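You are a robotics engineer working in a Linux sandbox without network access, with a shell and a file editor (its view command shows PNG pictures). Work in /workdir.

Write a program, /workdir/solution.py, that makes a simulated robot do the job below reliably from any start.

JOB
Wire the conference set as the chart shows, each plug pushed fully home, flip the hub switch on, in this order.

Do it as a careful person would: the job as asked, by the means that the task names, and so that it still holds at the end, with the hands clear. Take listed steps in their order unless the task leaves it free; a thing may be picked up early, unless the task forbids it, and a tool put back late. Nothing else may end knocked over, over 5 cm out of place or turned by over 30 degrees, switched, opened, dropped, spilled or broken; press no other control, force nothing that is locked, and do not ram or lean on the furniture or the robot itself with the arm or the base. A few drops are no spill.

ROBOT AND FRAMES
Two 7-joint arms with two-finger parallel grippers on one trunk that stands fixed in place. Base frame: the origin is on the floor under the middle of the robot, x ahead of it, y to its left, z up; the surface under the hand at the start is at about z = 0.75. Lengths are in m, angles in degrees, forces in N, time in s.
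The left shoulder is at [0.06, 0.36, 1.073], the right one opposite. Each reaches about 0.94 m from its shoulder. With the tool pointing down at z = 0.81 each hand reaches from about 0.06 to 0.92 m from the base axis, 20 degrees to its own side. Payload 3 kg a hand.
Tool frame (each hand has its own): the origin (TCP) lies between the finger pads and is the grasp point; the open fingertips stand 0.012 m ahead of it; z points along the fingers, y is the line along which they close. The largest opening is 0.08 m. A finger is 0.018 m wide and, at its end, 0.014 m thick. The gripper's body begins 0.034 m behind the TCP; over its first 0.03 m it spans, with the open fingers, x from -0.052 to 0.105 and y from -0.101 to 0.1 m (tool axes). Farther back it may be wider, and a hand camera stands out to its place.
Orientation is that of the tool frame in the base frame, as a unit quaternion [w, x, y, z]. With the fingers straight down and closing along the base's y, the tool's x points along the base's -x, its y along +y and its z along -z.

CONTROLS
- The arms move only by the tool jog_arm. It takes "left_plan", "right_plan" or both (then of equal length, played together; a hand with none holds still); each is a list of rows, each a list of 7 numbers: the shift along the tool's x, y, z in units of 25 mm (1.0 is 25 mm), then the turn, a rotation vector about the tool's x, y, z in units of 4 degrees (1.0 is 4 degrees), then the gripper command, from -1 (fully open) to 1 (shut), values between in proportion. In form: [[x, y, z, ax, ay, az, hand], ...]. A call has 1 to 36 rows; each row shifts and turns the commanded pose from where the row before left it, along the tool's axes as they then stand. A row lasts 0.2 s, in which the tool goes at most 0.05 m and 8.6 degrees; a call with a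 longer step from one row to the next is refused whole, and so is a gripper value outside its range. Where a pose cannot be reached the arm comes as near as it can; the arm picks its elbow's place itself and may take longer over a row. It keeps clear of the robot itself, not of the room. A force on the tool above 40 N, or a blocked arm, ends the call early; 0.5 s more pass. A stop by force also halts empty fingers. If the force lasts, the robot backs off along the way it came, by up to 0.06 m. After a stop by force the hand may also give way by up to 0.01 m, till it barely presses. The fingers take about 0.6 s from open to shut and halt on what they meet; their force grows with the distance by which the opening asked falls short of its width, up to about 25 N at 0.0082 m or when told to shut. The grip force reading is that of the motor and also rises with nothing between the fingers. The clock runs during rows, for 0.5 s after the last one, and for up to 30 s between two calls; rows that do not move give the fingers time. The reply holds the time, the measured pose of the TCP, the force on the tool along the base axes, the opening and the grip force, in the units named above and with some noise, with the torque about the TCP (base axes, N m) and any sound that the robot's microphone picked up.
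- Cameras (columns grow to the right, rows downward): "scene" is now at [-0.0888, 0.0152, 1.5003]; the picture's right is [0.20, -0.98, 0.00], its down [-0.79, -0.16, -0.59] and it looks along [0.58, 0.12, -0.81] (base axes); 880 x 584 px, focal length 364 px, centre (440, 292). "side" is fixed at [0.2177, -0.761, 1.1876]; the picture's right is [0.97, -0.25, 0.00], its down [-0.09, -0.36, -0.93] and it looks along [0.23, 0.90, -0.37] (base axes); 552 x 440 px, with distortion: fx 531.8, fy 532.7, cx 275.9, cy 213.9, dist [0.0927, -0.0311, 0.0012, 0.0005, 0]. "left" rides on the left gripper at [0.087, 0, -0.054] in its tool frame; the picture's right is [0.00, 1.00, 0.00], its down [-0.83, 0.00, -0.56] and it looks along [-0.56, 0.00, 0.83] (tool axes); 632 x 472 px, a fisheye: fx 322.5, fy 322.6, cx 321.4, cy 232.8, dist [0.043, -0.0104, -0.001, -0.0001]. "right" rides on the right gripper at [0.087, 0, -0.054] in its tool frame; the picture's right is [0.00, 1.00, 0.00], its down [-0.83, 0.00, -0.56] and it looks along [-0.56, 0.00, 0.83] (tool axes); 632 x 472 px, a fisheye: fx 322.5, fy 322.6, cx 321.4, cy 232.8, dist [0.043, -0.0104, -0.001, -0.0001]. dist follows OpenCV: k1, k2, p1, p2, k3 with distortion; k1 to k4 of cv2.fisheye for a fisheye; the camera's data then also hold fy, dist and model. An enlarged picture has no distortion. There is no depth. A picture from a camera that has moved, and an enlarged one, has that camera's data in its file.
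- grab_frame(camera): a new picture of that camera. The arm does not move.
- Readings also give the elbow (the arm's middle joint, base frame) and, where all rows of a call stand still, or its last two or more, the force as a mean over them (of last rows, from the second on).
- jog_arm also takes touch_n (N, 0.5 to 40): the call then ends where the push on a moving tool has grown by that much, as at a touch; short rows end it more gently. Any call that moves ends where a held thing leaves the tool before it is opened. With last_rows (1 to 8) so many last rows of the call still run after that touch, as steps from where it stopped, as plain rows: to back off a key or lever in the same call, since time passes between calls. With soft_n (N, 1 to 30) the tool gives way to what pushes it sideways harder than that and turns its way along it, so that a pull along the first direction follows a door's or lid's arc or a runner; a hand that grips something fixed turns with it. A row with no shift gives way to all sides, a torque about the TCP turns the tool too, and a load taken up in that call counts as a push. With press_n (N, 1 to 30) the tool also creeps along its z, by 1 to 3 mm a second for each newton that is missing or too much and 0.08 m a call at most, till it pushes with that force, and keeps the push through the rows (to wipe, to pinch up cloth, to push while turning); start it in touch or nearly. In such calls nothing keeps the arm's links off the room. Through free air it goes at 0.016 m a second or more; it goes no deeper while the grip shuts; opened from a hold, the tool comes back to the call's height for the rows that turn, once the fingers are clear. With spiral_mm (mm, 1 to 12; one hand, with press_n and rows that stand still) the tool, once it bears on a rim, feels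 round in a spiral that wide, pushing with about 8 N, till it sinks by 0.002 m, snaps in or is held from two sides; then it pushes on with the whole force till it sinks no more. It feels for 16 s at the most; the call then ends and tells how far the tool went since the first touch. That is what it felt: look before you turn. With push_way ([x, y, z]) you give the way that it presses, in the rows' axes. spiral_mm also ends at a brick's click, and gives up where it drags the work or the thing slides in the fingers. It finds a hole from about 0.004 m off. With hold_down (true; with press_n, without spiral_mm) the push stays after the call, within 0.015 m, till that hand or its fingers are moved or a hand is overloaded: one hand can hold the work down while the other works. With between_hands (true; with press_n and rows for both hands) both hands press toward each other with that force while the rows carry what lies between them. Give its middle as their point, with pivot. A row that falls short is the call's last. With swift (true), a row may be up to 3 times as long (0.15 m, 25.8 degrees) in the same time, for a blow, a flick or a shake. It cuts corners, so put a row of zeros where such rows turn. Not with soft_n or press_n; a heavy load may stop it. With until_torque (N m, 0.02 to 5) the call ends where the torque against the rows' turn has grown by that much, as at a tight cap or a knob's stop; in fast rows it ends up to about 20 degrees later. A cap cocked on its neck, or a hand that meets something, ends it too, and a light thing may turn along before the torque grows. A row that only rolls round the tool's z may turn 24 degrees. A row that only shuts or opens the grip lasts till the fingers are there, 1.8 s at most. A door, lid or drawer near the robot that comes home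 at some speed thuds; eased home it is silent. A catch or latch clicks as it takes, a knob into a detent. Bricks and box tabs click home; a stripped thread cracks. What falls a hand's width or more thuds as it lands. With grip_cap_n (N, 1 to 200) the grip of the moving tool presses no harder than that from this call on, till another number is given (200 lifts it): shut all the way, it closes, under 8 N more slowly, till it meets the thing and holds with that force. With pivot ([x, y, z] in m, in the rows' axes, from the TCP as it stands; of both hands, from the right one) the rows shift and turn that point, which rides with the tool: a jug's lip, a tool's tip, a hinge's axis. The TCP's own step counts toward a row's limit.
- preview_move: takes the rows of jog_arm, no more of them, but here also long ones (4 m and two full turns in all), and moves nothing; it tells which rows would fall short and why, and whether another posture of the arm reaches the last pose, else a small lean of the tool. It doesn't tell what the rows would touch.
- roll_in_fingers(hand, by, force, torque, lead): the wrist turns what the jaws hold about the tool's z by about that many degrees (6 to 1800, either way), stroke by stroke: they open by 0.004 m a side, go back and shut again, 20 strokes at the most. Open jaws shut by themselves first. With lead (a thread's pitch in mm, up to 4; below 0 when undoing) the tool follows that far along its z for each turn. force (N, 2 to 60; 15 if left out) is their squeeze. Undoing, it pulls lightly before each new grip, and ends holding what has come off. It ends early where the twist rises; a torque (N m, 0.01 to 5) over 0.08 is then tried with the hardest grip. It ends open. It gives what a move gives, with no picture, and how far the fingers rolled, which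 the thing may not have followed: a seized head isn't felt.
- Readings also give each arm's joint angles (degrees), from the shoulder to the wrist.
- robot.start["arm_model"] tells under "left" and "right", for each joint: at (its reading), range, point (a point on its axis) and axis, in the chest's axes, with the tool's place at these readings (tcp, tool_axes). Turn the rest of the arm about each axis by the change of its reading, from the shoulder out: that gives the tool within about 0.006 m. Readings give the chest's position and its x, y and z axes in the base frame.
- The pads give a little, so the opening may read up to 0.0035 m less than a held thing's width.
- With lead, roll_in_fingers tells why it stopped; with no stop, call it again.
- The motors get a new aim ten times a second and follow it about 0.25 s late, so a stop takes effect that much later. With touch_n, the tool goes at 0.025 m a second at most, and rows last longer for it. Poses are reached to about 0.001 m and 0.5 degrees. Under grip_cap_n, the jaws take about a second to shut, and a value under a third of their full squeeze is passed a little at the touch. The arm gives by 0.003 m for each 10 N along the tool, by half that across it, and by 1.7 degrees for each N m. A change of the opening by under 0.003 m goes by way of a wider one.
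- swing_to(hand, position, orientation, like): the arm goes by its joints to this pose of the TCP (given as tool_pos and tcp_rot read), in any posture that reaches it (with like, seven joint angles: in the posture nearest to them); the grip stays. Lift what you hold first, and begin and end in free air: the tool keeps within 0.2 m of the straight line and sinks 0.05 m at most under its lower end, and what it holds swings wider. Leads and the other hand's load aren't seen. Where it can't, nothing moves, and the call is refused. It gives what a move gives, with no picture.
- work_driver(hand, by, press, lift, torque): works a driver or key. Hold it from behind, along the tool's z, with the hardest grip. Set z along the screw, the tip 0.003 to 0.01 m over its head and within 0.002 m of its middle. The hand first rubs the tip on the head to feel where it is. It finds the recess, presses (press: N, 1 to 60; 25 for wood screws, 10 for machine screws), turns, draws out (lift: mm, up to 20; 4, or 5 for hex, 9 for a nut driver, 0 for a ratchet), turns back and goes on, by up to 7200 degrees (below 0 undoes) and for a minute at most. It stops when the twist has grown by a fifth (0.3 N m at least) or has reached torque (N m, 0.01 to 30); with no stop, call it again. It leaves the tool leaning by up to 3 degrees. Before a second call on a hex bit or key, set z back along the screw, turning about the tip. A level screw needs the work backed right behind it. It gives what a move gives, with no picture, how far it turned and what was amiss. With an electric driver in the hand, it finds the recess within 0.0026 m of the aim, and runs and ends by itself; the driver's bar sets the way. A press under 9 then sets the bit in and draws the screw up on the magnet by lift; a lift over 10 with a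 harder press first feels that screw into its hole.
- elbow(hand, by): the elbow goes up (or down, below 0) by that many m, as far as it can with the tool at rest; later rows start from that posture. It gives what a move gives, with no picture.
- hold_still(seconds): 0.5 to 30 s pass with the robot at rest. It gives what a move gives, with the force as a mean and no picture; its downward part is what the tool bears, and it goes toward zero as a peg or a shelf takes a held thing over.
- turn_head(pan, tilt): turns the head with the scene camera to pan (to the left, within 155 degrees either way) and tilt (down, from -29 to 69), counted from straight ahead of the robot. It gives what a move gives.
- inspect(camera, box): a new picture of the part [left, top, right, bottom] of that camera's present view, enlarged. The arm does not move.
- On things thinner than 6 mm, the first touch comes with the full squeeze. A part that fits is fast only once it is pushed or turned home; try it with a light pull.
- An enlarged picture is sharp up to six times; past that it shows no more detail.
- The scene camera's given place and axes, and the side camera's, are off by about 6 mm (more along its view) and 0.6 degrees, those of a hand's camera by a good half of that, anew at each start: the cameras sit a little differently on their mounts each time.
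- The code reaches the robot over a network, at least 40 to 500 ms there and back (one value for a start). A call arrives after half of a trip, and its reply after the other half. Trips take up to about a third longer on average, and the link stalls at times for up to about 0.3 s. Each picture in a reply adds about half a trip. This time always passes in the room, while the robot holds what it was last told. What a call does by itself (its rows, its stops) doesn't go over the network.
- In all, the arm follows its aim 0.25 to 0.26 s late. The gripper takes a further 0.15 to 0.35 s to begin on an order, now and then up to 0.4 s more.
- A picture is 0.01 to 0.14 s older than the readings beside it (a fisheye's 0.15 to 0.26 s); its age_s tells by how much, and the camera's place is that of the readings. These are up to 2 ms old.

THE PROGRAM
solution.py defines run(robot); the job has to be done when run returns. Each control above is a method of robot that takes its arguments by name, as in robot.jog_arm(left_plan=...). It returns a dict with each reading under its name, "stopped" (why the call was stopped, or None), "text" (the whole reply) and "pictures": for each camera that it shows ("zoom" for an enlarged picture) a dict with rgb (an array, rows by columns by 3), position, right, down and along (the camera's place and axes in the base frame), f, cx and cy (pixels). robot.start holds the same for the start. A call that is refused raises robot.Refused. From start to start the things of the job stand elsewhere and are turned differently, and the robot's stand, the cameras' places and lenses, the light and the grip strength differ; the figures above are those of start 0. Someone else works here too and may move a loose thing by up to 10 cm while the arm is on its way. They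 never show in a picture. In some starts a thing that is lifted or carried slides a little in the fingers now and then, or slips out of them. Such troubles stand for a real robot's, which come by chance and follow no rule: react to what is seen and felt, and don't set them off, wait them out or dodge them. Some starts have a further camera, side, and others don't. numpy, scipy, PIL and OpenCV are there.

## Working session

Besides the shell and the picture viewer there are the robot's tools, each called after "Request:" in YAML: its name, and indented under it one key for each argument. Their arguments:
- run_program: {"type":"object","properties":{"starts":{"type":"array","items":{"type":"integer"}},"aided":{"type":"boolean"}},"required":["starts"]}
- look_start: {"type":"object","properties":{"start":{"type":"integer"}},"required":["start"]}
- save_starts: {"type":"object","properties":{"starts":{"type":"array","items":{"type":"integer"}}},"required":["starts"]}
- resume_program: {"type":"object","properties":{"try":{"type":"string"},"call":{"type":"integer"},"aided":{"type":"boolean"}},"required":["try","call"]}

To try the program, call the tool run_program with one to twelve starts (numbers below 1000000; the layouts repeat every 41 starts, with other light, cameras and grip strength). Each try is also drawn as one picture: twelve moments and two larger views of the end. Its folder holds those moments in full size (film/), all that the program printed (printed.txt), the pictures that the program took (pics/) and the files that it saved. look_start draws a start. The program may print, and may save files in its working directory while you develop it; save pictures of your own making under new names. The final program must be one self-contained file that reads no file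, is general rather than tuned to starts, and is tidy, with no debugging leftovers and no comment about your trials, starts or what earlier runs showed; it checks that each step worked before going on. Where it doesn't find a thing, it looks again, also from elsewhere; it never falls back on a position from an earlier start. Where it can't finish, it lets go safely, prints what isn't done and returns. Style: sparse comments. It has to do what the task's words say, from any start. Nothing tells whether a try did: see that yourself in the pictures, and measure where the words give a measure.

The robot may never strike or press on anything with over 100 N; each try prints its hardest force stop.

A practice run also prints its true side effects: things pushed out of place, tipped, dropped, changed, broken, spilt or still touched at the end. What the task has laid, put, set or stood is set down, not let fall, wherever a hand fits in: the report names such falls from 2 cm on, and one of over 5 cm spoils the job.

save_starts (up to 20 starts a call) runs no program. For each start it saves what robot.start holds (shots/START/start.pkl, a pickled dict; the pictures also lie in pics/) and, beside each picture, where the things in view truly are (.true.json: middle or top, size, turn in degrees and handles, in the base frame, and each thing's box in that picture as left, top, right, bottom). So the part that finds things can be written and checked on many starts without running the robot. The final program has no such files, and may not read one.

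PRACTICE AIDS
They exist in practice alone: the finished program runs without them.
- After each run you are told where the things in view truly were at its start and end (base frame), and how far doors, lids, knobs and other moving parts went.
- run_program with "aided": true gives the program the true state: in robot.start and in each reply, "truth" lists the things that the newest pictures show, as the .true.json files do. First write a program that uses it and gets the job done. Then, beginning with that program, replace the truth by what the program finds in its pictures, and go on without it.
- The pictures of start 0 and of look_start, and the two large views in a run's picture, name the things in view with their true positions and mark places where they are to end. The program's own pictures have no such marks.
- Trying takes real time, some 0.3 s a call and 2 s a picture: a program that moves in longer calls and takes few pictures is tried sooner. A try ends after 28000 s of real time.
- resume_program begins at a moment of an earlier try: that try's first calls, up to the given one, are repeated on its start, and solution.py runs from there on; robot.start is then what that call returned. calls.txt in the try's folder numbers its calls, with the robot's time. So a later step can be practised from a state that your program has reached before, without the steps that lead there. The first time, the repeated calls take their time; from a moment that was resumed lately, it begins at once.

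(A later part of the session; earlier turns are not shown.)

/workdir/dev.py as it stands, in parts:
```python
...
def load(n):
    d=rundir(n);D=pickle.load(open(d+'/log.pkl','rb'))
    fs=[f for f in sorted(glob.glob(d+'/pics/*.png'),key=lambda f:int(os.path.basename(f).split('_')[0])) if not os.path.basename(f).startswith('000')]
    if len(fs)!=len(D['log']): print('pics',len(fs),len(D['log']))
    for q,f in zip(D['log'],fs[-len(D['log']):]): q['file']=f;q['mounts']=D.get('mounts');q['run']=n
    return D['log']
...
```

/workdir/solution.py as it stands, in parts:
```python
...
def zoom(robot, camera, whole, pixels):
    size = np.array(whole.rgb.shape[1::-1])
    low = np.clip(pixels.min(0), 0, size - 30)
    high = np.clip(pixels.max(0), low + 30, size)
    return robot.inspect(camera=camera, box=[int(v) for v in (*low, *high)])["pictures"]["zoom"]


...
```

View /workdir/v/c.png

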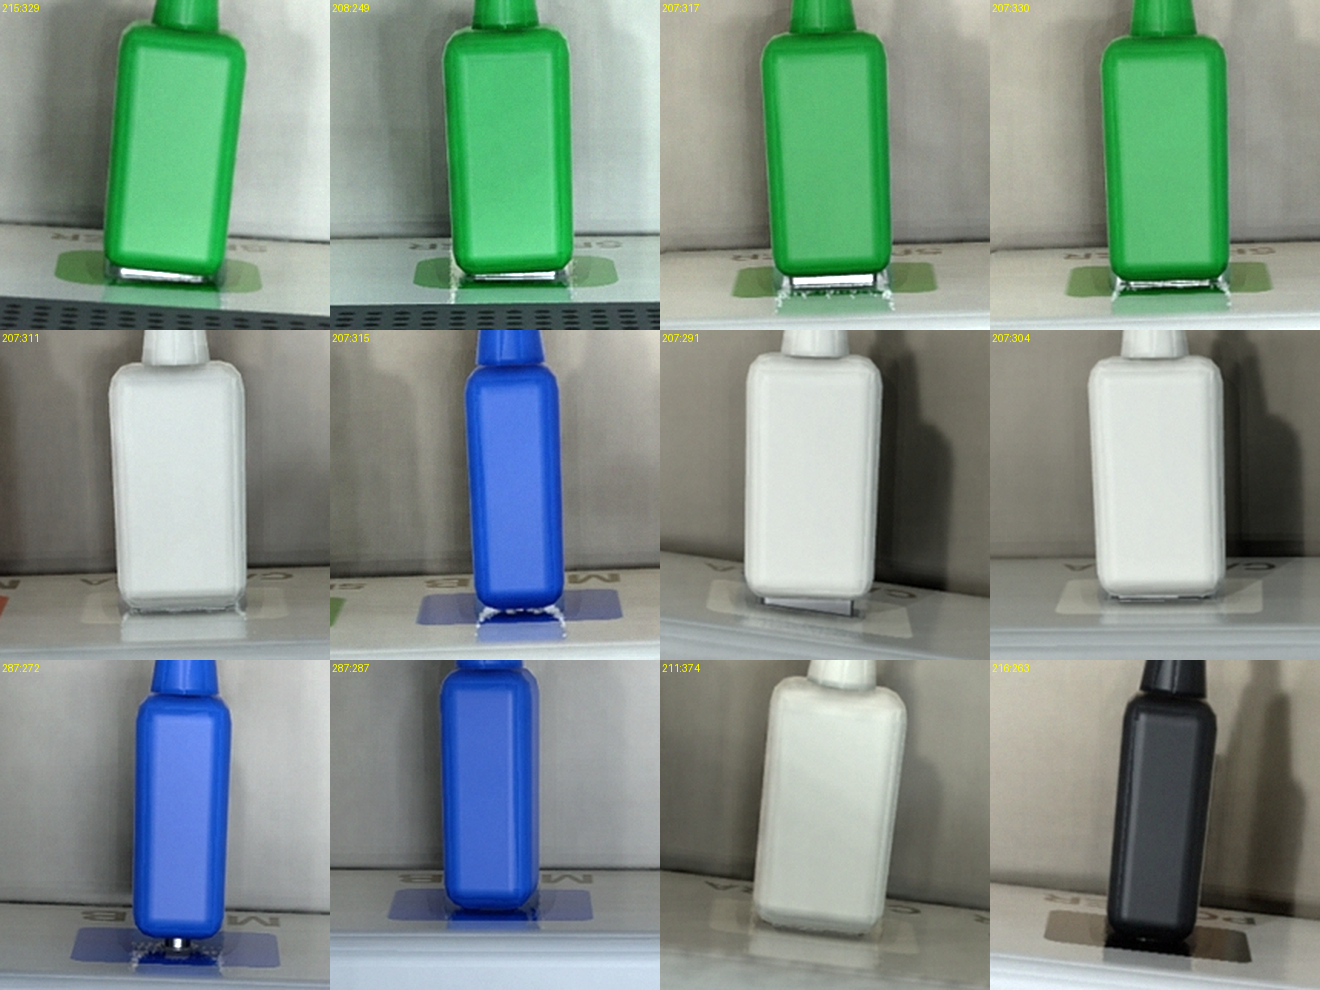

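Request:
run_program:
  starts: [340,300,219,261,221,222,223,183,228,111,113,116]

```text
start 340: the program ran to its end; ended at 546 s after 274 calls; force stops 0; side effects: none; picture: runs/059_start340/film.png
truly, at the start (base frame, m): black lead middle [0.332, 0.188, 0.753]; black plug middle [0.455, 0.251, 0.756], turned -77.0 degrees; black plug middle [0.473, 0.181, 0.756], turned -84.0 degrees; white lead middle [0.33, -0.055, 0.753]; white plug middle [0.462, -0.001, 0.755], turned -85.0 degrees; white plug middle [0.466, -0.081, 0.755], turned -80.0 degrees; red lead middle [0.384, -0.024, 0.752]; red plug middle [0.503, 0.039, 0.756], turned -87.0 degrees; red plug middle [0.53, -0.027, 0.756], turned -79.0 degrees; blue lead middle [0.369, 0.185, 0.754]; blue plug middle [0.507, 0.217, 0.756], turned -91.0 degrees; blue plug middle [0.504, 0.146, 0.756], turned -92.0 degrees; green lead middle [0.332, -0.185, 0.752]; green plug middle [0.468, -0.224, 0.756], turned -121.0 degrees; green plug middle [0.431, -0.286, 0.756], turned -121.0 degrees; hub switch middle [0.617, -0.042, 0.814], slid to 0.0 (shut 0.0, open 0.012)
truly, at the end (base frame, m): black lead middle [0.469, 0.247, 0.764]; black plug middle [0.578, 0.411, 0.782], turned -89.0 degrees; black plug middle [0.577, 0.085, 0.782], turned -89.0 degrees; white lead middle [0.458, 0.183, 0.765]; white plug middle [0.579, 0.318, 0.782], turned -90.0 degrees; white plug middle [0.577, 0.048, 0.782], turned -89.0 degrees; red lead middle [0.447, 0.093, 0.762]; red plug middle [0.581, 0.173, 0.782], turned -89.0 degrees; red plug middle [0.58, 0.01, 0.782], turned -89.0 degrees; blue lead middle [0.446, -0.099, 0.763]; blue plug middle [0.581, -0.029, 0.782], turned -89.0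 degrees; blue plug middle [0.58, -0.18, 0.782], turned -88.0 degrees; green lead middle [0.454, -0.192, 0.764]; green plug middle [0.581, -0.067, 0.782], turned -89.0 degrees; green plug middle [0.578, -0.312, 0.782], turned -87.0 degrees; hub switch middle [0.629, -0.056, 0.814], slid to 0.012 (shut 0.0, open 0.012)
truly, parts that move: hub switch slides from 0 (shut) to 12 (open) mm: 0 at the start, 0 to 12 on the way, 12 at the end
All ten plugs are home and the hub is switched on.

start 300: the program ran to its end; ended at 586 s after 289 calls; force stops 0; side effects: none; picture: runs/059_start300/film.png
truly, at the start (base frame, m): black lead middle [0.38, 0.292, 0.752]; black plug middle [0.515, 0.326, 0.756], turned -91.0 degrees; black plug middle [0.514, 0.254, 0.756], turned -91.0 degrees; white lead middle [0.307, -0.086, 0.753]; white plug middle [0.439, -0.075, 0.755], turned -101.0 degrees; white plug middle [0.439, -0.151, 0.755], turned -110.0 degrees; red lead middle [0.382, -0.073, 0.753]; red plug middle [0.513, -0.017, 0.756], turned -82.0 degrees; red plug middle [0.522, -0.088, 0.756], turned -86.0 degrees; blue lead middle [0.358, 0.114, 0.752]; blue plug middle [0.47, 0.201, 0.756], turned -67.0 degrees; blue plug middle [0.498, 0.135, 0.756], turned -67.0 degrees; green lead middle [0.364, -0.287, 0.752]; green plug middle [0.504, -0.267, 0.756], turned -97.0 degrees; green plug middle [0.496, -0.339, 0.756], turned -97.0 degrees; hub switch middle [0.626, -0.034, 0.814], slid to 0.0 (shut 0.0, open 0.012)
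truly, at the end (base frame, m): black lead middle [0.443, 0.24, 0.763]; black plug middle [0.536, 0.403, 0.782], turned -90.0 degrees; black plug middle [0.574, 0.095, 0.782], turned -89.0 degrees; white lead middle [0.483, 0.187, 0.768]; white plug middle [0.575, 0.058, 0.782], turned -89.0 degrees; white plug middle [0.578, 0.309, 0.782], turned -91.0 degrees; red lead middle [0.445, 0.081, 0.762]; red plug middle [0.575, 0.181, 0.782], turned -74.0 degrees; red plug middle [0.579, 0.02, 0.782], turned -89.0 degrees; blue lead middle [0.445, -0.077, 0.764]; blue plug middle [0.58, -0.018, 0.782], turned -89.0 degrees; blue plug middle [0.578, -0.158, 0.782], turned -97.0 degrees; green lead middle [0.454, -0.176, 0.763]; green plug middle [0.58, -0.056, 0.782], turned -89.0 degrees; green plug middle [0.581, -0.297, 0.782], turned -90.0 degrees; hub switch middle [0.629, -0.045, 0.814], slid to 0.012 (shut 0.0, open 0.012)
truly, parts that move: hub switch slides from 0 (shut) to 12 (open) mm: 0 at the start, 0 to 12 on the way, 12 at the end
All ten plugs are home and the hub is switched on.

start 219: the program ran to its end; ended at 650 s after 318 calls; force stops 0; side effects: none; picture: runs/059_start219/film.png
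truly, at the start (base frame, m): black lead middle [0.335, 0.242, 0.752]; black plug middle [0.474, 0.249, 0.756], turned -100.0 degrees; black plug middle [0.461, 0.178, 0.756], turned -100.0 degrees; white lead middle [0.271, -0.05, 0.75]; white plug middle [0.393, 0.009, 0.755], turned -84.0 degrees; white plug middle [0.413, -0.064, 0.755], turned -81.0 degrees; red lead middle [0.352, -0.054, 0.753]; red plug middle [0.498, -0.02, 0.756], turned -95.0 degrees; red plug middle [0.479, -0.098, 0.756], turned -83.0 degrees; blue lead middle [0.393, 0.179, 0.753]; blue plug middle [0.53, 0.215, 0.756], turned -91.0 degrees; blue plug middle [0.529, 0.143, 0.756], turned -91.0 degrees; green lead middle [0.375, -0.318, 0.752]; green plug middle [0.488, -0.231, 0.756], turned -67.0 degrees; green plug middle [0.515, -0.298, 0.756], turned -67.0 degrees; hub switch middle [0.623, -0.038, 0.814], slid to 0.0 (shut 0.0, open 0.012)
truly, at the end (base frame, m): black lead middle [0.461, 0.245, 0.764]; black plug middle [0.579, 0.4, 0.782], turned -90.0 degrees; black plug middle [0.566, 0.089, 0.782], turned -86.0 degrees; white lead middle [0.452, 0.176, 0.763]; white plug middle [0.579, 0.288, 0.782], turned -89.0 degrees; white plug middle [0.569, 0.05, 0.782], turned -86.0 degrees; red lead middle [0.444, 0.096, 0.762]; red plug middle [0.581, 0.179, 0.782], turned -88.0 degrees; red plug middle [0.574, 0.013, 0.782], turned -86.0 degrees; blue lead middle [0.445, -0.106, 0.763]; blue plug middle [0.577, -0.025, 0.782], turned -86.0 degrees; blue plug middle [0.581, -0.167, 0.782], turned -90.0 degrees; green lead middle [0.454, -0.186, 0.765]; green plug middle [0.579, -0.063, 0.782], turned -86.0 degrees; green plug middle [0.581, -0.307, 0.782], turned -90.0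 degrees; hub switch middle [0.627, -0.049, 0.814], slid to 0.012 (shut 0.0, open 0.012)
truly, parts that move: hub switch slides from 0 (shut) to 12 (open) mm: 0 at the start, 0 to 12 on the way, 12 at the end
All ten plugs are home and the hub is switched on.

start 261: the program ran to its end; ended at 537 s after 273 calls; force stops 0; side effects: none; picture: runs/059_start261/film.png
truly, at the start (base frame, m): black lead middle [0.389, 0.35, 0.752]; black plug middle [0.527, 0.325, 0.756], turned -115.0 degrees; black plug middle [0.496, 0.26, 0.756], turned -115.0 degrees; white lead middle [0.297, -0.043, 0.752]; white plug middle [0.434, -0.062, 0.756], turned -116.0 degrees; white plug middle [0.408, -0.128, 0.755], turned -112.0 degrees; red lead middle [0.368, -0.002, 0.753]; red plug middle [0.507, 0.018, 0.756], turned -93.0 degrees; red plug middle [0.501, -0.053, 0.756], turned -98.0 degrees; blue lead middle [0.334, 0.089, 0.754]; blue plug middle [0.486, 0.136, 0.756], turned -82.0 degrees; blue plug middle [0.452, 0.067, 0.756], turned -74.0 degrees; green lead middle [0.357, -0.309, 0.752]; green plug middle [0.498, -0.314, 0.756], turned -107.0 degrees; green plug middle [0.477, -0.383, 0.756], turned -107.0 degrees; hub switch middle [0.614, -0.039, 0.814], slid to 0.0 (shut 0.0, open 0.012)
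truly, at the end (base frame, m): black lead middle [0.456, 0.241, 0.764]; black plug middle [0.564, 0.4, 0.781], turned -90.0 degrees; black plug middle [0.571, 0.088, 0.782], turned -88.0 degrees; white lead middle [0.454, 0.183, 0.766]; white plug middle [0.579, 0.308, 0.782], turned -89.0 degrees; white plug middle [0.573, 0.05, 0.782], turned -87.0 degrees; red lead middle [0.448, 0.112, 0.762]; red plug middle [0.581, 0.199, 0.782], turned -90.0 degrees; red plug middle [0.577, 0.012, 0.782], turned -88.0 degrees; blue lead middle [0.444, -0.091, 0.764]; blue plug middle [0.579, -0.026, 0.782], turned -87.0 degrees; blue plug middle [0.579, -0.16, 0.782], turned -85.0 degrees; green lead middle [0.455, -0.185, 0.763]; green plug middle [0.58, -0.064, 0.782], turned -89.0 degrees; green plug middle [0.581, -0.308, 0.782], turned -89.0 degrees; hub switch middle [0.628, -0.052, 0.814], slid to 0.012 (shut 0.0, open 0.012)
truly, parts that move: hub switch slides from 0 (shut) to 12 (open) mm: 0 at the start, 0 to 12 on the way, 12 at the end
All ten plugs are home and the hub is switched on.

start 221: the program ran to its end; ended at 544 s after 246 calls; force stops 0; side effects: none; picture: runs/059_start221/film.png
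truly, at the start (base frame, m): black lead middle [0.341, 0.25, 0.755]; black plug middle [0.437, 0.358, 0.756], turned -57.0 degrees; black plug middle [0.47, 0.291, 0.756], turned -53.0 degrees; white lead middle [0.348, -0.111, 0.752]; white plug middle [0.485, -0.14, 0.755], turned -117.0 degrees; white plug middle [0.452, -0.205, 0.755], turned -117.0 degrees; red lead middle [0.382, 0.024, 0.752]; red plug middle [0.524, 0.014, 0.756], turned -109.0 degrees; red plug middle [0.501, -0.054, 0.756], turned -109.0 degrees; blue lead middle [0.333, 0.259, 0.753]; blue plug middle [0.464, 0.211, 0.757], turned -127.0 degrees; blue plug middle [0.426, 0.15, 0.756], turned -125.0 degrees; green lead middle [0.323, -0.265, 0.752]; green plug middle [0.464, -0.253, 0.756], turned -100.0 degrees; green plug middle [0.451, -0.324, 0.756], turned -100.0 degrees; hub switch middle [0.611, -0.038, 0.814], slid to 0.0 (shut 0.0, open 0.012)
truly, at the end (base frame, m): black lead middle [0.466, 0.243, 0.764]; black plug middle [0.577, 0.394, 0.782], turned -13.0 degrees; black plug middle [0.579, 0.088, 0.782], turned -89.0 degrees; white lead middle [0.454, 0.176, 0.767]; white plug middle [0.577, 0.295, 0.782], turned -94.0 degrees; white plug middle [0.579, 0.05, 0.782], turned -91.0 degrees; red lead middle [0.449, 0.109, 0.762]; red plug middle [0.58, 0.196, 0.782], turned -92.0 degrees; red plug middle [0.581, 0.012, 0.782], turned -90.0 degrees; blue lead middle [0.447, -0.077, 0.763]; blue plug middle [0.581, -0.026, 0.782], turned -90.0 degrees; blue plug middle [0.581, -0.154, 0.782], turned -91.0 degrees; green lead middle [0.455, -0.184, 0.764]; green plug middle [0.581, -0.063, 0.782], turned -90.0 degrees; green plug middle [0.581, -0.307, 0.782], turned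 -89.0 degrees; hub switch middle [0.63, -0.053, 0.814], slid to 0.012 (shut 0.0, open 0.012)
truly, parts that move: hub switch slides from 0 (shut) to 12 (open) mm: 0 at the start, 0 to 12 on the way, 12 at the end
All ten plugs are home and the hub is switched on.

start 222: the program ran to its end; ended at 430 s after 220 calls; force stops 0; side effects: none; picture: runs/059_start222/film.png
truly, at the start (base frame, m): black lead middle [0.295, 0.304, 0.752]; black plug middle [0.417, 0.372, 0.756], turned -76.0 degrees; black plug middle [0.435, 0.302, 0.756], turned -76.0 degrees; white lead middle [0.368, -0.153, 0.752]; white plug middle [0.49, -0.084, 0.755], turned -76.0 degrees; white plug middle [0.507, -0.154, 0.755], turned -78.0 degrees; red lead middle [0.344, 0.042, 0.752]; red plug middle [0.485, 0.05, 0.756], turned -101.0 degrees; red plug middle [0.471, -0.02, 0.756], turned -101.0 degrees; blue lead middle [0.36, 0.202, 0.752]; blue plug middle [0.502, 0.206, 0.756], turned -103.0 degrees; blue plug middle [0.485, 0.136, 0.756], turned -103.0 degrees; green lead middle [0.324, -0.25, 0.753]; green plug middle [0.465, -0.232, 0.756], turned -97.0 degrees; green plug middle [0.454, -0.299, 0.756], turned -103.0 degrees; hub switch middle [0.614, -0.038, 0.814], slid to 0.0 (shut 0.0, open 0.012)
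truly, at the end (base frame, m): black lead middle [0.455, 0.244, 0.764]; black plug middle [0.569, 0.399, 0.782], turned -84.0 degrees; black plug middle [0.569, 0.093, 0.782], turned -92.0 degrees; white lead middle [0.447, 0.178, 0.765]; white plug middle [0.576, 0.297, 0.781], turned -84.0 degrees; white plug middle [0.568, 0.055, 0.782], turned -91.0 degrees; red lead middle [0.442, 0.099, 0.763]; red plug middle [0.581, 0.176, 0.782], turned -90.0 degrees; red plug middle [0.57, 0.017, 0.782], turned -91.0 degrees; blue lead middle [0.44, -0.089, 0.764]; blue plug middle [0.569, -0.021, 0.782], turned -92.0 degrees; blue plug middle [0.581, -0.166, 0.782], turned -92.0 degrees; green lead middle [0.449, -0.185, 0.763]; green plug middle [0.567, -0.059, 0.782], turned -91.0 degrees; green plug middle [0.581, -0.302, 0.782], turned -90.0 degrees; hub switch middle [0.616, -0.05, 0.814], slid to 0.012 (shut 0.0, open 0.012)
truly, parts that move: hub switch slides from 0 (shut) to 12 (open) mm: 0 at the start, 0 to 12 on the way, 12 at the end
All ten plugs are home and the hub is switched on.

start 223: the program ran to its end; ended at 533 s after 255 calls; force stops 0; side effects: none; picture: runs/059_start223/film.png
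truly, at the start (base frame, m): black lead middle [0.285, 0.274, 0.751]; black plug middle [0.419, 0.319, 0.756], turned -86.0 degrees; black plug middle [0.42, 0.25, 0.756], turned -90.0 degrees; white lead middle [0.397, -0.14, 0.752]; white plug middle [0.529, -0.094, 0.755], turned -86.0 degrees; white plug middle [0.535, -0.166, 0.755], turned -86.0 degrees; red lead middle [0.375, 0.05, 0.752]; red plug middle [0.516, 0.059, 0.756], turned -101.0 degrees; red plug middle [0.503, -0.012, 0.756], turned -101.0 degrees; blue lead middle [0.32, 0.209, 0.752]; blue plug middle [0.459, 0.179, 0.756], turned -116.0 degrees; blue plug middle [0.426, 0.115, 0.756], turned -117.0 degrees; green lead middle [0.381, -0.318, 0.752]; green plug middle [0.51, -0.26, 0.756], turned -80.0 degrees; green plug middle [0.522, -0.331, 0.756], turned -80.0 degrees; hub switch middle [0.629, -0.041, 0.814], slid to 0.0 (shut 0.0, open 0.012)
truly, at the end (base frame, m): black lead middle [0.483, 0.245, 0.782]; black plug middle [0.577, 0.401, 0.782], turned 92.0 degrees; black plug middle [0.579, 0.089, 0.782], turned 90.0 degrees; white lead middle [0.454, 0.18, 0.765]; white plug middle [0.575, 0.293, 0.782], turned -96.0 degrees; white plug middle [0.579, 0.051, 0.782], turned -91.0 degrees; red lead middle [0.448, 0.1, 0.763]; red plug middle [0.581, 0.187, 0.782], turned -90.0 degrees; red plug middle [0.581, 0.013, 0.782], turned -90.0 degrees; blue lead middle [0.446, -0.089, 0.762]; blue plug middle [0.581, -0.025, 0.782], turned -90.0 degrees; blue plug middle [0.577, -0.165, 0.782], turned -84.0 degrees; green lead middle [0.455, -0.189, 0.765]; green plug middle [0.581, -0.063, 0.782], turned -90.0 degrees; green plug middle [0.579, -0.316, 0.782], turned -88.0 degrees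; hub switch middle [0.63, -0.053, 0.814], slid to 0.012 (shut 0.0, open 0.012)
truly, parts that move: hub switch slides from 0 (shut) to 12 (open) mm: 0 at the start, 0 to 12 on the way, 12 at the end
All ten plugs are home and the hub is switched on.

start 183: the program ran to its end; ended at 700 s after 325 calls; force stops 0; side effects: none; picture: runs/059_start183/film.png
truly, at the start (base frame, m): black lead middle [0.343, 0.357, 0.752]; black plug middle [0.48, 0.326, 0.756], turned -118.0 degrees; black plug middle [0.446, 0.262, 0.756], turned -118.0 degrees; white lead middle [0.357, -0.14, 0.752]; white plug middle [0.498, -0.137, 0.755], turned -101.0 degrees; white plug middle [0.478, -0.207, 0.755], turned -103.0 degrees; red lead middle [0.351, -0.077, 0.754]; red plug middle [0.464, 0.004, 0.756], turned -66.0 degrees; red plug middle [0.494, -0.061, 0.756], turned -70.0 degrees; blue lead middle [0.389, 0.297, 0.753]; blue plug middle [0.52, 0.249, 0.756], turned -122.0 degrees; blue plug middle [0.482, 0.188, 0.756], turned -122.0 degrees; green lead middle [0.325, -0.348, 0.752]; green plug middle [0.437, -0.261, 0.756], turned -67.0 degrees; green plug middle [0.465, -0.327, 0.756], turned -67.0 degrees; hub switch middle [0.606, -0.042, 0.814], slid to 0.0 (shut 0.0, open 0.012)
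truly, at the end (base frame, m): black lead middle [0.462, 0.257, 0.764]; black plug middle [0.578, 0.422, 0.782], turned -88.0 degrees; black plug middle [0.56, 0.087, 0.782], turned -91.0 degrees; white lead middle [0.45, 0.189, 0.766]; white plug middle [0.578, 0.3, 0.782], turned -88.0 degrees; white plug middle [0.559, 0.049, 0.783], turned -90.0 degrees; red lead middle [0.44, 0.113, 0.762]; red plug middle [0.58, 0.198, 0.782], turned -88.0 degrees; red plug middle [0.562, 0.011, 0.782], turned -90.0 degrees; blue lead middle [0.437, -0.104, 0.763]; blue plug middle [0.562, -0.027, 0.782], turned -90.0 degrees; blue plug middle [0.58, -0.169, 0.782], turned -88.0 degrees; green lead middle [0.442, -0.186, 0.765]; green plug middle [0.561, -0.065, 0.782], turned -90.0 degrees; green plug middle [0.576, -0.295, 0.782], turned -84.0 degrees; hub switch middle [0.61, -0.055, 0.814], slid to 0.012 (shut 0.0, open 0.012)
truly, parts that move: hub switch slides from 0 (shut) to 12 (open) mm: 0 at the start, 0 to 12 on the way, 12 at the end
All ten plugs are home and the hub is switched on.

start 228: the program ran to its end; ended at 576 s after 309 calls; force stops 0; side effects: none; picture: runs/059_start228/film.png
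truly, at the start (base frame, m): black lead middle [0.401, 0.351, 0.752]; black plug middle [0.527, 0.413, 0.756], turned -78.0 degrees; black plug middle [0.541, 0.343, 0.756], turned -78.0 degrees; white lead middle [0.385, -0.174, 0.752]; white plug middle [0.497, -0.091, 0.755], turned -68.0 degrees; white plug middle [0.523, -0.158, 0.755], turned -69.0 degrees; red lead middle [0.357, 0.028, 0.752]; red plug middle [0.493, 0.066, 0.756], turned -91.0 degrees; red plug middle [0.496, -0.006, 0.756], turned -91.0 degrees; blue lead middle [0.281, 0.129, 0.751]; blue plug middle [0.43, 0.175, 0.756], turned -83.0 degrees; blue plug middle [0.404, 0.109, 0.756], turned -80.0 degrees; green lead middle [0.384, -0.222, 0.754]; green plug middle [0.529, -0.254, 0.756], turned -112.0 degrees; green plug middle [0.485, -0.31, 0.756], turned -111.0 degrees; hub switch middle [0.615, -0.043, 0.814], slid to 0.0 (shut 0.0, open 0.012)
truly, at the end (base frame, m): black lead middle [0.463, 0.239, 0.763]; black plug middle [0.579, 0.398, 0.781], turned -90.0 degrees; black plug middle [0.572, 0.085, 0.782], turned -88.0 degrees; white lead middle [0.453, 0.181, 0.765]; white plug middle [0.576, 0.306, 0.782], turned -95.0 degrees; white plug middle [0.573, 0.047, 0.782], turned -88.0 degrees; red lead middle [0.447, 0.103, 0.762]; red plug middle [0.581, 0.193, 0.782], turned -90.0 degrees; red plug middle [0.577, 0.009, 0.782], turned -88.0 degrees; blue lead middle [0.446, -0.087, 0.764]; blue plug middle [0.579, -0.029, 0.782], turned -88.0 degrees; blue plug middle [0.578, -0.163, 0.782], turned -83.0 degrees; green lead middle [0.455, -0.192, 0.763]; green plug middle [0.579, -0.066, 0.782], turned -90.0 degrees; green plug middle [0.581, -0.315, 0.782], turned -90.0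 degrees; hub switch middle [0.628, -0.055, 0.814], slid to 0.012 (shut 0.0, open 0.012)
truly, parts that move: hub switch slides from 0 (shut) to 12 (open) mm: 0 at the start, 0 to 12 on the way, 12 at the end
All ten plugs are home and the hub is switched on.

start 111: the program ran to its end; ended at 732 s after 357 calls; force stops 0; side effects: none; picture: runs/059_start111/film.png
truly, at the start (base frame, m): black lead middle [0.351, 0.358, 0.754]; black plug middle [0.471, 0.429, 0.756], turned -73.0 degrees; black plug middle [0.491, 0.36, 0.756], turned -75.0 degrees; white lead middle [0.356, -0.081, 0.752]; white plug middle [0.482, -0.023, 0.755], turned -80.0 degrees; white plug middle [0.495, -0.094, 0.755], turned -80.0 degrees; red lead middle [0.385, 0.052, 0.752]; red plug middle [0.518, 0.103, 0.756], turned -84.0 degrees; red plug middle [0.526, 0.031, 0.756], turned -84.0 degrees; blue lead middle [0.333, 0.255, 0.752]; blue plug middle [0.474, 0.247, 0.756], turned -108.0 degrees; blue plug middle [0.453, 0.178, 0.756], turned -108.0 degrees; green lead middle [0.297, -0.184, 0.752]; green plug middle [0.438, -0.17, 0.756], turned -99.0 degrees; green plug middle [0.427, -0.241, 0.756], turned -99.0 degrees; hub switch middle [0.616, 0.061, 0.814], slid to 0.0 (shut 0.0, open 0.012)
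truly, at the end (base frame, m): black lead middle [0.464, 0.346, 0.764]; black plug middle [0.578, 0.497, 0.782], turned -92.0 degrees; black plug middle [0.579, 0.195, 0.782], turned -90.0 degrees; white lead middle [0.454, 0.273, 0.766]; white plug middle [0.579, 0.391, 0.783], turned -90.0 degrees; white plug middle [0.579, 0.157, 0.782], turned -90.0 degrees; red lead middle [0.449, 0.203, 0.762]; red plug middle [0.581, 0.293, 0.782], turned -90.0 degrees; red plug middle [0.581, 0.119, 0.782], turned -90.0 degrees; blue lead middle [0.447, 0.005, 0.763]; blue plug middle [0.581, 0.081, 0.782], turned -90.0 degrees; blue plug middle [0.581, -0.058, 0.782], turned -92.0 degrees; green lead middle [0.458, -0.085, 0.765]; green plug middle [0.581, 0.043, 0.782], turned -90.0 degrees; green plug middle [0.581, -0.22, 0.782], turned -92.0 degrees; hub switch middle [0.63, 0.053, 0.814], slid to 0.012 (shut 0.0, open 0.012)
truly, parts that move: hub switch slides from 0 (shut) to 12 (open) mm: 0 at the start, 0 to 12 on the way, 12 at the end
All ten plugs are home and the hub is switched on.

start 113: the program ran to its end; ended at 666 s after 332 calls; force stops 0; side effects: none; picture: runs/059_start113/film.png
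truly, at the start (base frame, m): black lead middle [0.296, 0.223, 0.752]; black plug middle [0.343, 0.313, 0.756], turned -78.0 degrees; black plug middle [0.464, 0.276, 0.756], turned -60.0 degrees; white lead middle [0.377, -0.181, 0.752]; white plug middle [0.509, -0.136, 0.755], turned -86.0 degrees; white plug middle [0.514, -0.208, 0.755], turned -86.0 degrees; red lead middle [0.379, -0.008, 0.752]; red plug middle [0.478, 0.093, 0.756], turned -59.0 degrees; red plug middle [0.515, 0.031, 0.756], turned -59.0 degrees; blue lead middle [0.327, 0.201, 0.753]; blue plug middle [0.467, 0.223, 0.756], turned -94.0 degrees; blue plug middle [0.46, 0.152, 0.756], turned -96.0 degrees; green lead middle [0.399, -0.31, 0.752]; green plug middle [0.528, -0.251, 0.756], turned -80.0 degrees; green plug middle [0.54, -0.322, 0.756], turned -80.0 degrees; hub switch middle [0.629, -0.041, 0.814], slid to 0.0 (shut 0.0, open 0.012)
truly, at the end (base frame, m): black lead middle [0.468, 0.249, 0.764]; black plug middle [0.577, 0.408, 0.781], turned -92.0 degrees; black plug middle [0.579, 0.089, 0.782], turned -91.0 degrees; white lead middle [0.457, 0.183, 0.765]; white plug middle [0.579, 0.286, 0.782], turned -90.0 degrees; white plug middle [0.579, 0.051, 0.782], turned -90.0 degrees; red lead middle [0.448, 0.1, 0.762]; red plug middle [0.581, 0.184, 0.782], turned -90.0 degrees; red plug middle [0.581, 0.013, 0.782], turned -90.0 degrees; blue lead middle [0.452, -0.071, 0.763]; blue plug middle [0.581, -0.025, 0.782], turned -90.0 degrees; blue plug middle [0.581, -0.167, 0.782], turned -90.0 degrees; green lead middle [0.452, -0.179, 0.764]; green plug middle [0.581, -0.063, 0.782], turned -90.0 degrees; green plug middle [0.578, -0.291, 0.783], turned -84.0 degrees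; hub switch middle [0.63, -0.053, 0.814], slid to 0.012 (shut 0.0, open 0.012)
truly, parts that move: hub switch slides from 0 (shut) to 12 (open) mm: 0 at the start, 0 to 12 on the way, 12 at the end
All ten plugs are home and the hub is switched on.

start 116: the program ran to its end; ended at 444 s after 232 calls; force stops 0; side effects: none; picture: runs/059_start116/film.png
truly, at the start (base frame, m): black lead middle [0.298, 0.328, 0.752]; black plug middle [0.429, 0.378, 0.756], turned -84.0 degrees; black plug middle [0.437, 0.307, 0.756], turned -84.0 degrees; white lead middle [0.331, -0.197, 0.752]; white plug middle [0.442, -0.112, 0.755], turned -67.0 degrees; white plug middle [0.47, -0.178, 0.755], turned -67.0 degrees; red lead middle [0.361, -0.083, 0.752]; red plug middle [0.468, 0.01, 0.756], turned -64.0 degrees; red plug middle [0.5, -0.055, 0.756], turned -64.0 degrees; blue lead middle [0.401, 0.209, 0.752]; blue plug middle [0.534, 0.259, 0.756], turned -84.0 degrees; blue plug middle [0.541, 0.188, 0.756], turned -84.0 degrees; green lead middle [0.297, -0.31, 0.752]; green plug middle [0.437, -0.286, 0.756], turned -95.0 degrees; green plug middle [0.43, -0.358, 0.756], turned -95.0 degrees; hub switch middle [0.615, -0.042, 0.814], slid to 0.0 (shut 0.0, open 0.012)
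truly, at the end (base frame, m): black lead middle [0.459, 0.236, 0.764]; black plug middle [0.574, 0.391, 0.782], turned -78.0 degrees; black plug middle [0.576, 0.091, 0.782], turned -95.0 degrees; white lead middle [0.452, 0.182, 0.765]; white plug middle [0.579, 0.297, 0.782], turned -90.0 degrees; white plug middle [0.573, 0.053, 0.782], turned -95.0 degrees; red lead middle [0.444, 0.107, 0.763]; red plug middle [0.58, 0.201, 0.782], turned -88.0 degrees; red plug middle [0.573, 0.015, 0.782], turned -95.0 degrees; blue lead middle [0.438, -0.086, 0.764]; blue plug middle [0.57, -0.022, 0.782], turned -95.0 degrees; blue plug middle [0.576, -0.153, 0.782], turned -103.0 degrees; green lead middle [0.449, -0.183, 0.763]; green plug middle [0.566, -0.06, 0.782], turned -94.0 degrees; green plug middle [0.581, -0.307, 0.782], turned -89.0 degrees; hub switch middle [0.616, -0.054, 0.814], slid to 0.012 (shut 0.0, open 0.012)
truly, parts that move: hub switch slides from 0 (shut) to 12 (open) mm: 0 at the start, 0 to 12 on the way, 12 at the end
All ten plugs are home and the hub is switched on.
```

```bash
cd /workdir; python fin.py 059 340 300 219 261 221 222 223 183 228 111 113 116 && python - <<'E'
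from PIL import Image
a=Image.open('v/a.png'); a.resize((a.width*85//100,a.height*85//100),Image.LANCZOS).save('v/a.png')
E
cmp solution.py final_057.py && echo same
```

```text
640 400
same
```

View /workdir/v/a.png

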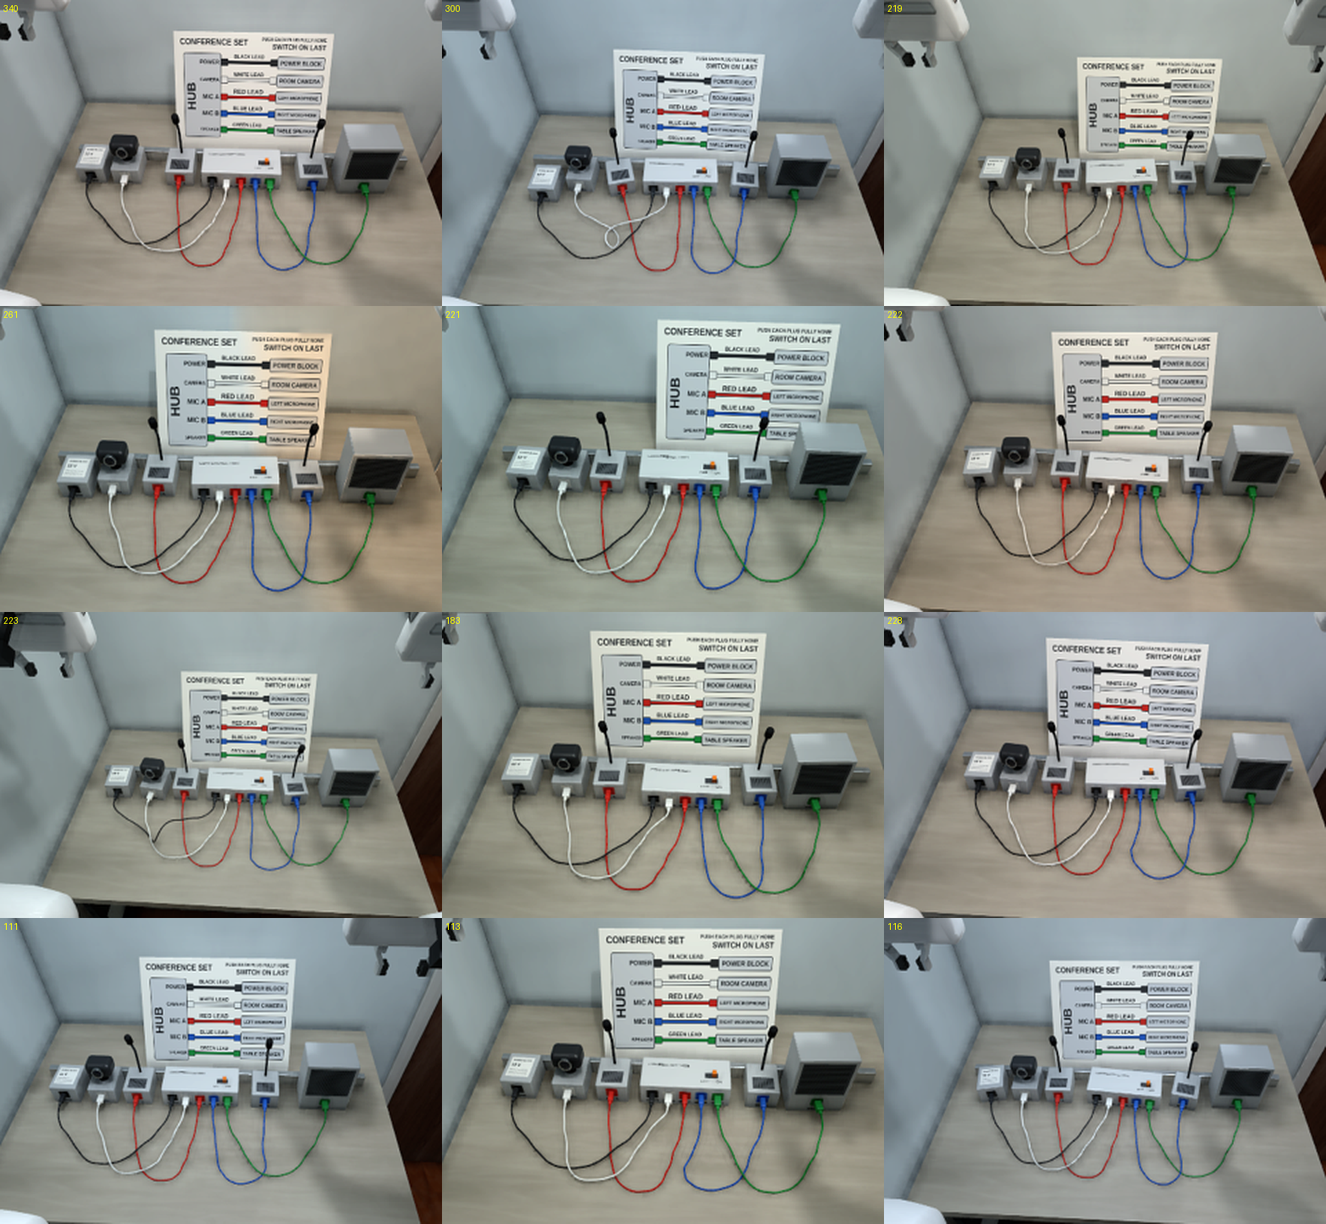

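View /workdir/v/b.png

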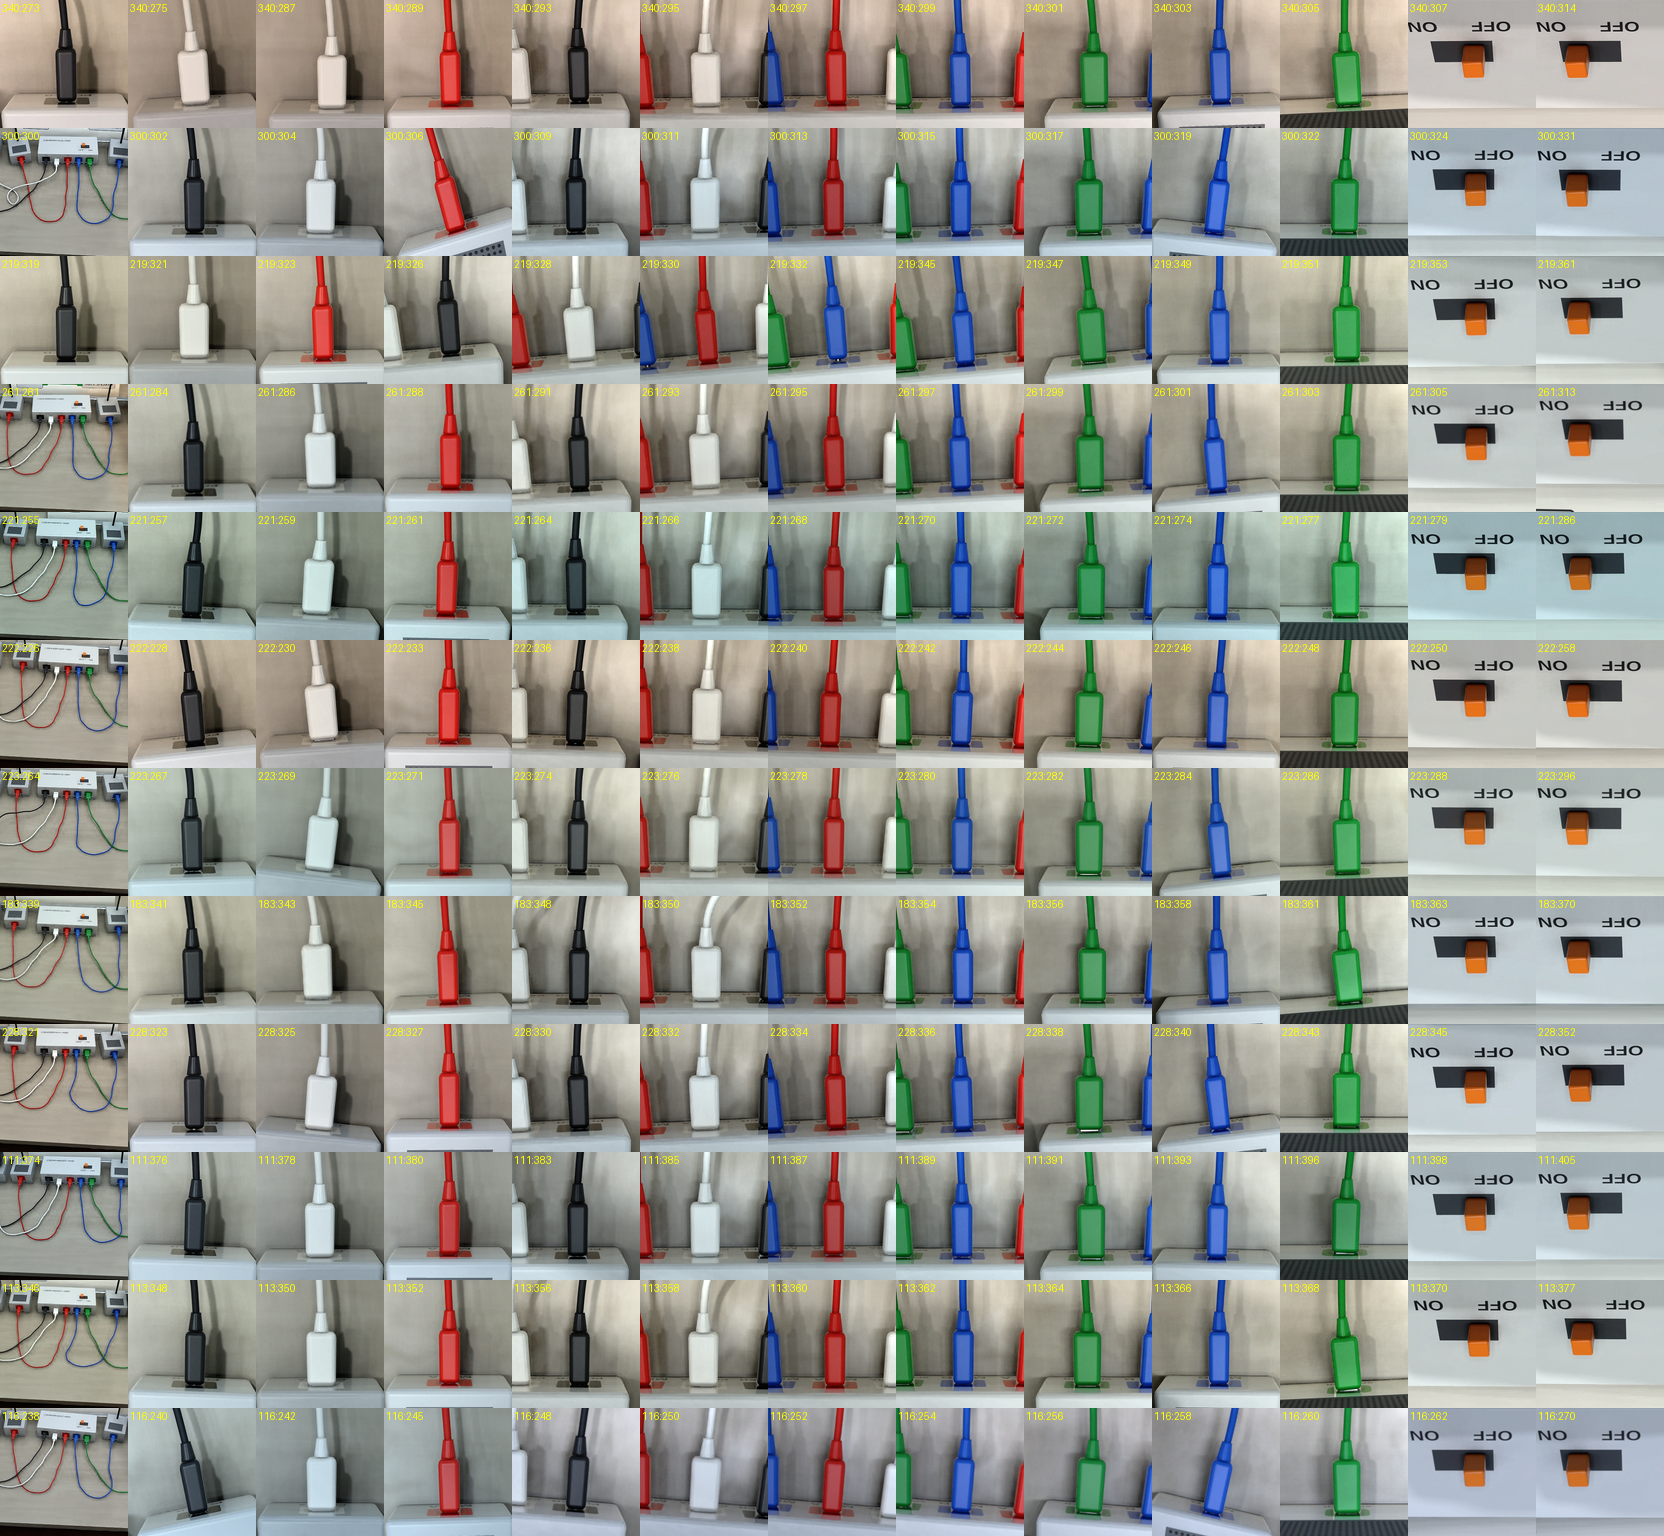

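```bash
cd /workdir && python - <<'E'
import glob, json, numpy as np
from PIL import Image, ImageDraw
tiles=[]
for d in sorted(glob.glob('runs/05[789]_start*')):
    rows=[]
    for f in sorted(glob.glob(d+'/pics/*zoom.json')):
        j=json.load(open(f)); rows.append((f,np.array(j['position'])))
    last=max(i for i,(f,p) in enumerate(rows) if p[0]<0.1)
    for f,p in rows[:last]:
        if abs(p[2]-1.049)<0.008 and p[0]>0.45: tiles.append((d.split('start')[1],f[:-5]+'.png'))
print(len(tiles))
T=200;n=8
M=Image.new('RGB',(T*n,T*((len(tiles)+n-1)//n)))
for k,(s,f) in enumerate(tiles):
    c=Image.open(f).convert('RGB').resize((T,T),Image.LANCZOS)
    a=np.asarray(c).astype(float); a=np.clip(a*min(3,230/np.percentile(a,99)),0,255)
    c=Image.fromarray(a.astype('uint8')); ImageDraw.Draw(c).text((2,2),s+':'+f[-12:-9],fill=(255,255,0)); M.paste(c,(T*(k%n),T*(k//n)))
M.save('v/c.png')
E
grep -n "#" solution.py; grep -n -E "open\(|print\(|import |truth|pickle" solution.py; python -m pyflakes solution.py 2>&1 | head; cmp solution.py runs/059_start116/solution.py && cmp solution.py runs/057_start107/solution.py && echo "same as tested"; cat runs/05[789]_start*/printed.txt | sort | uniq -c
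```

```text
3
22:# Sizes in mm. The chart gives each lead the sockets of its own colour; slot counts leftward from the hub's middle.
35:# A plug (middle of its body), a socket (middle of its mouth) or the power block (middle of its top).
149:# Edges of a black finger pad, in mm in the tool frame, y from its gripping face.
438:    # The shaded back of a white plug can't be told from the table.
449:    # The plug's front runs into its mirror image on the glossy plate.
669:# Boxes in mm (ahead, left, up) from the table under a socket.
909:# The hand leans back from tall devices, and then holds a plug farther behind its front.
913:# place and axes are the tool's, hold is its place from the plug's front; without a socket the plug is only moved.
915:# Paths that draw a lead out by its cable till it hangs free, and that lay it down again.
1004:    # The hub doesn't turn under a push near the corner with which it meets the rail.
1119:        # Rolled fingers don't square a flat plug, so it would jam.
1217:# Where a lowered plug comes to lie, from the place where it first touches the table.
1237:    # Plugs that lie too close for a finger between them would land so again if they hung level.
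1240:    # What isn't seen of a lead lies beyond the end that shows no plug.
1385:# How a held plug may be off: its nose up, in degrees, and to the left, in mm.
1642:        # Feeling around may kink the cable, so after a first miss the plug is only gripped anew.
1729:                # The black lead is stretched the widest, and would drag along one that lies across it.
2:from collections import Counter, namedtuple
3:from copy import copy
4:from functools import cache
5:from itertools import product
7:import cv2
8:import numpy as np
9:from scipy import ndimage
10:from scipy.optimize import least_squares
11:from scipy.sparse import coo_matrix
12:from scipy.sparse.csgraph import dijkstra
13:from scipy.spatial.transform import Rotation
1850:        print("Not done: " + ", ".join(left) if left else "All ten plugs are home and the hub is switched on.")
1859:            print("Had to stop:", repr(error))
python3.13: No module named pyflakes
same as tested
     36 All ten plugs are home and the hub is switched on.
```

View /workdir/v/c.png

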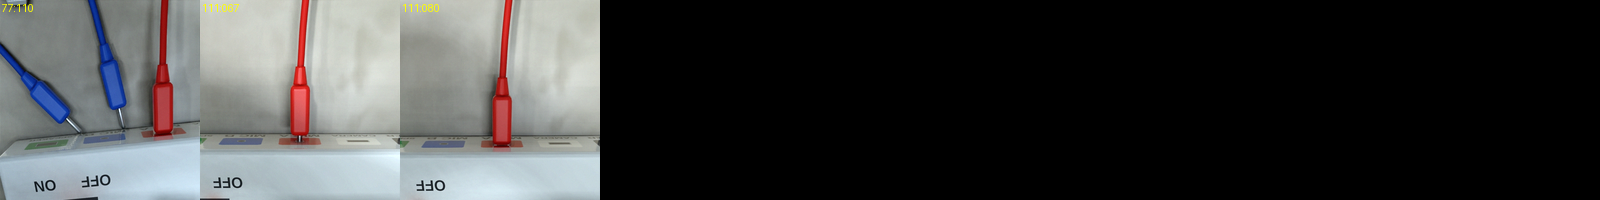

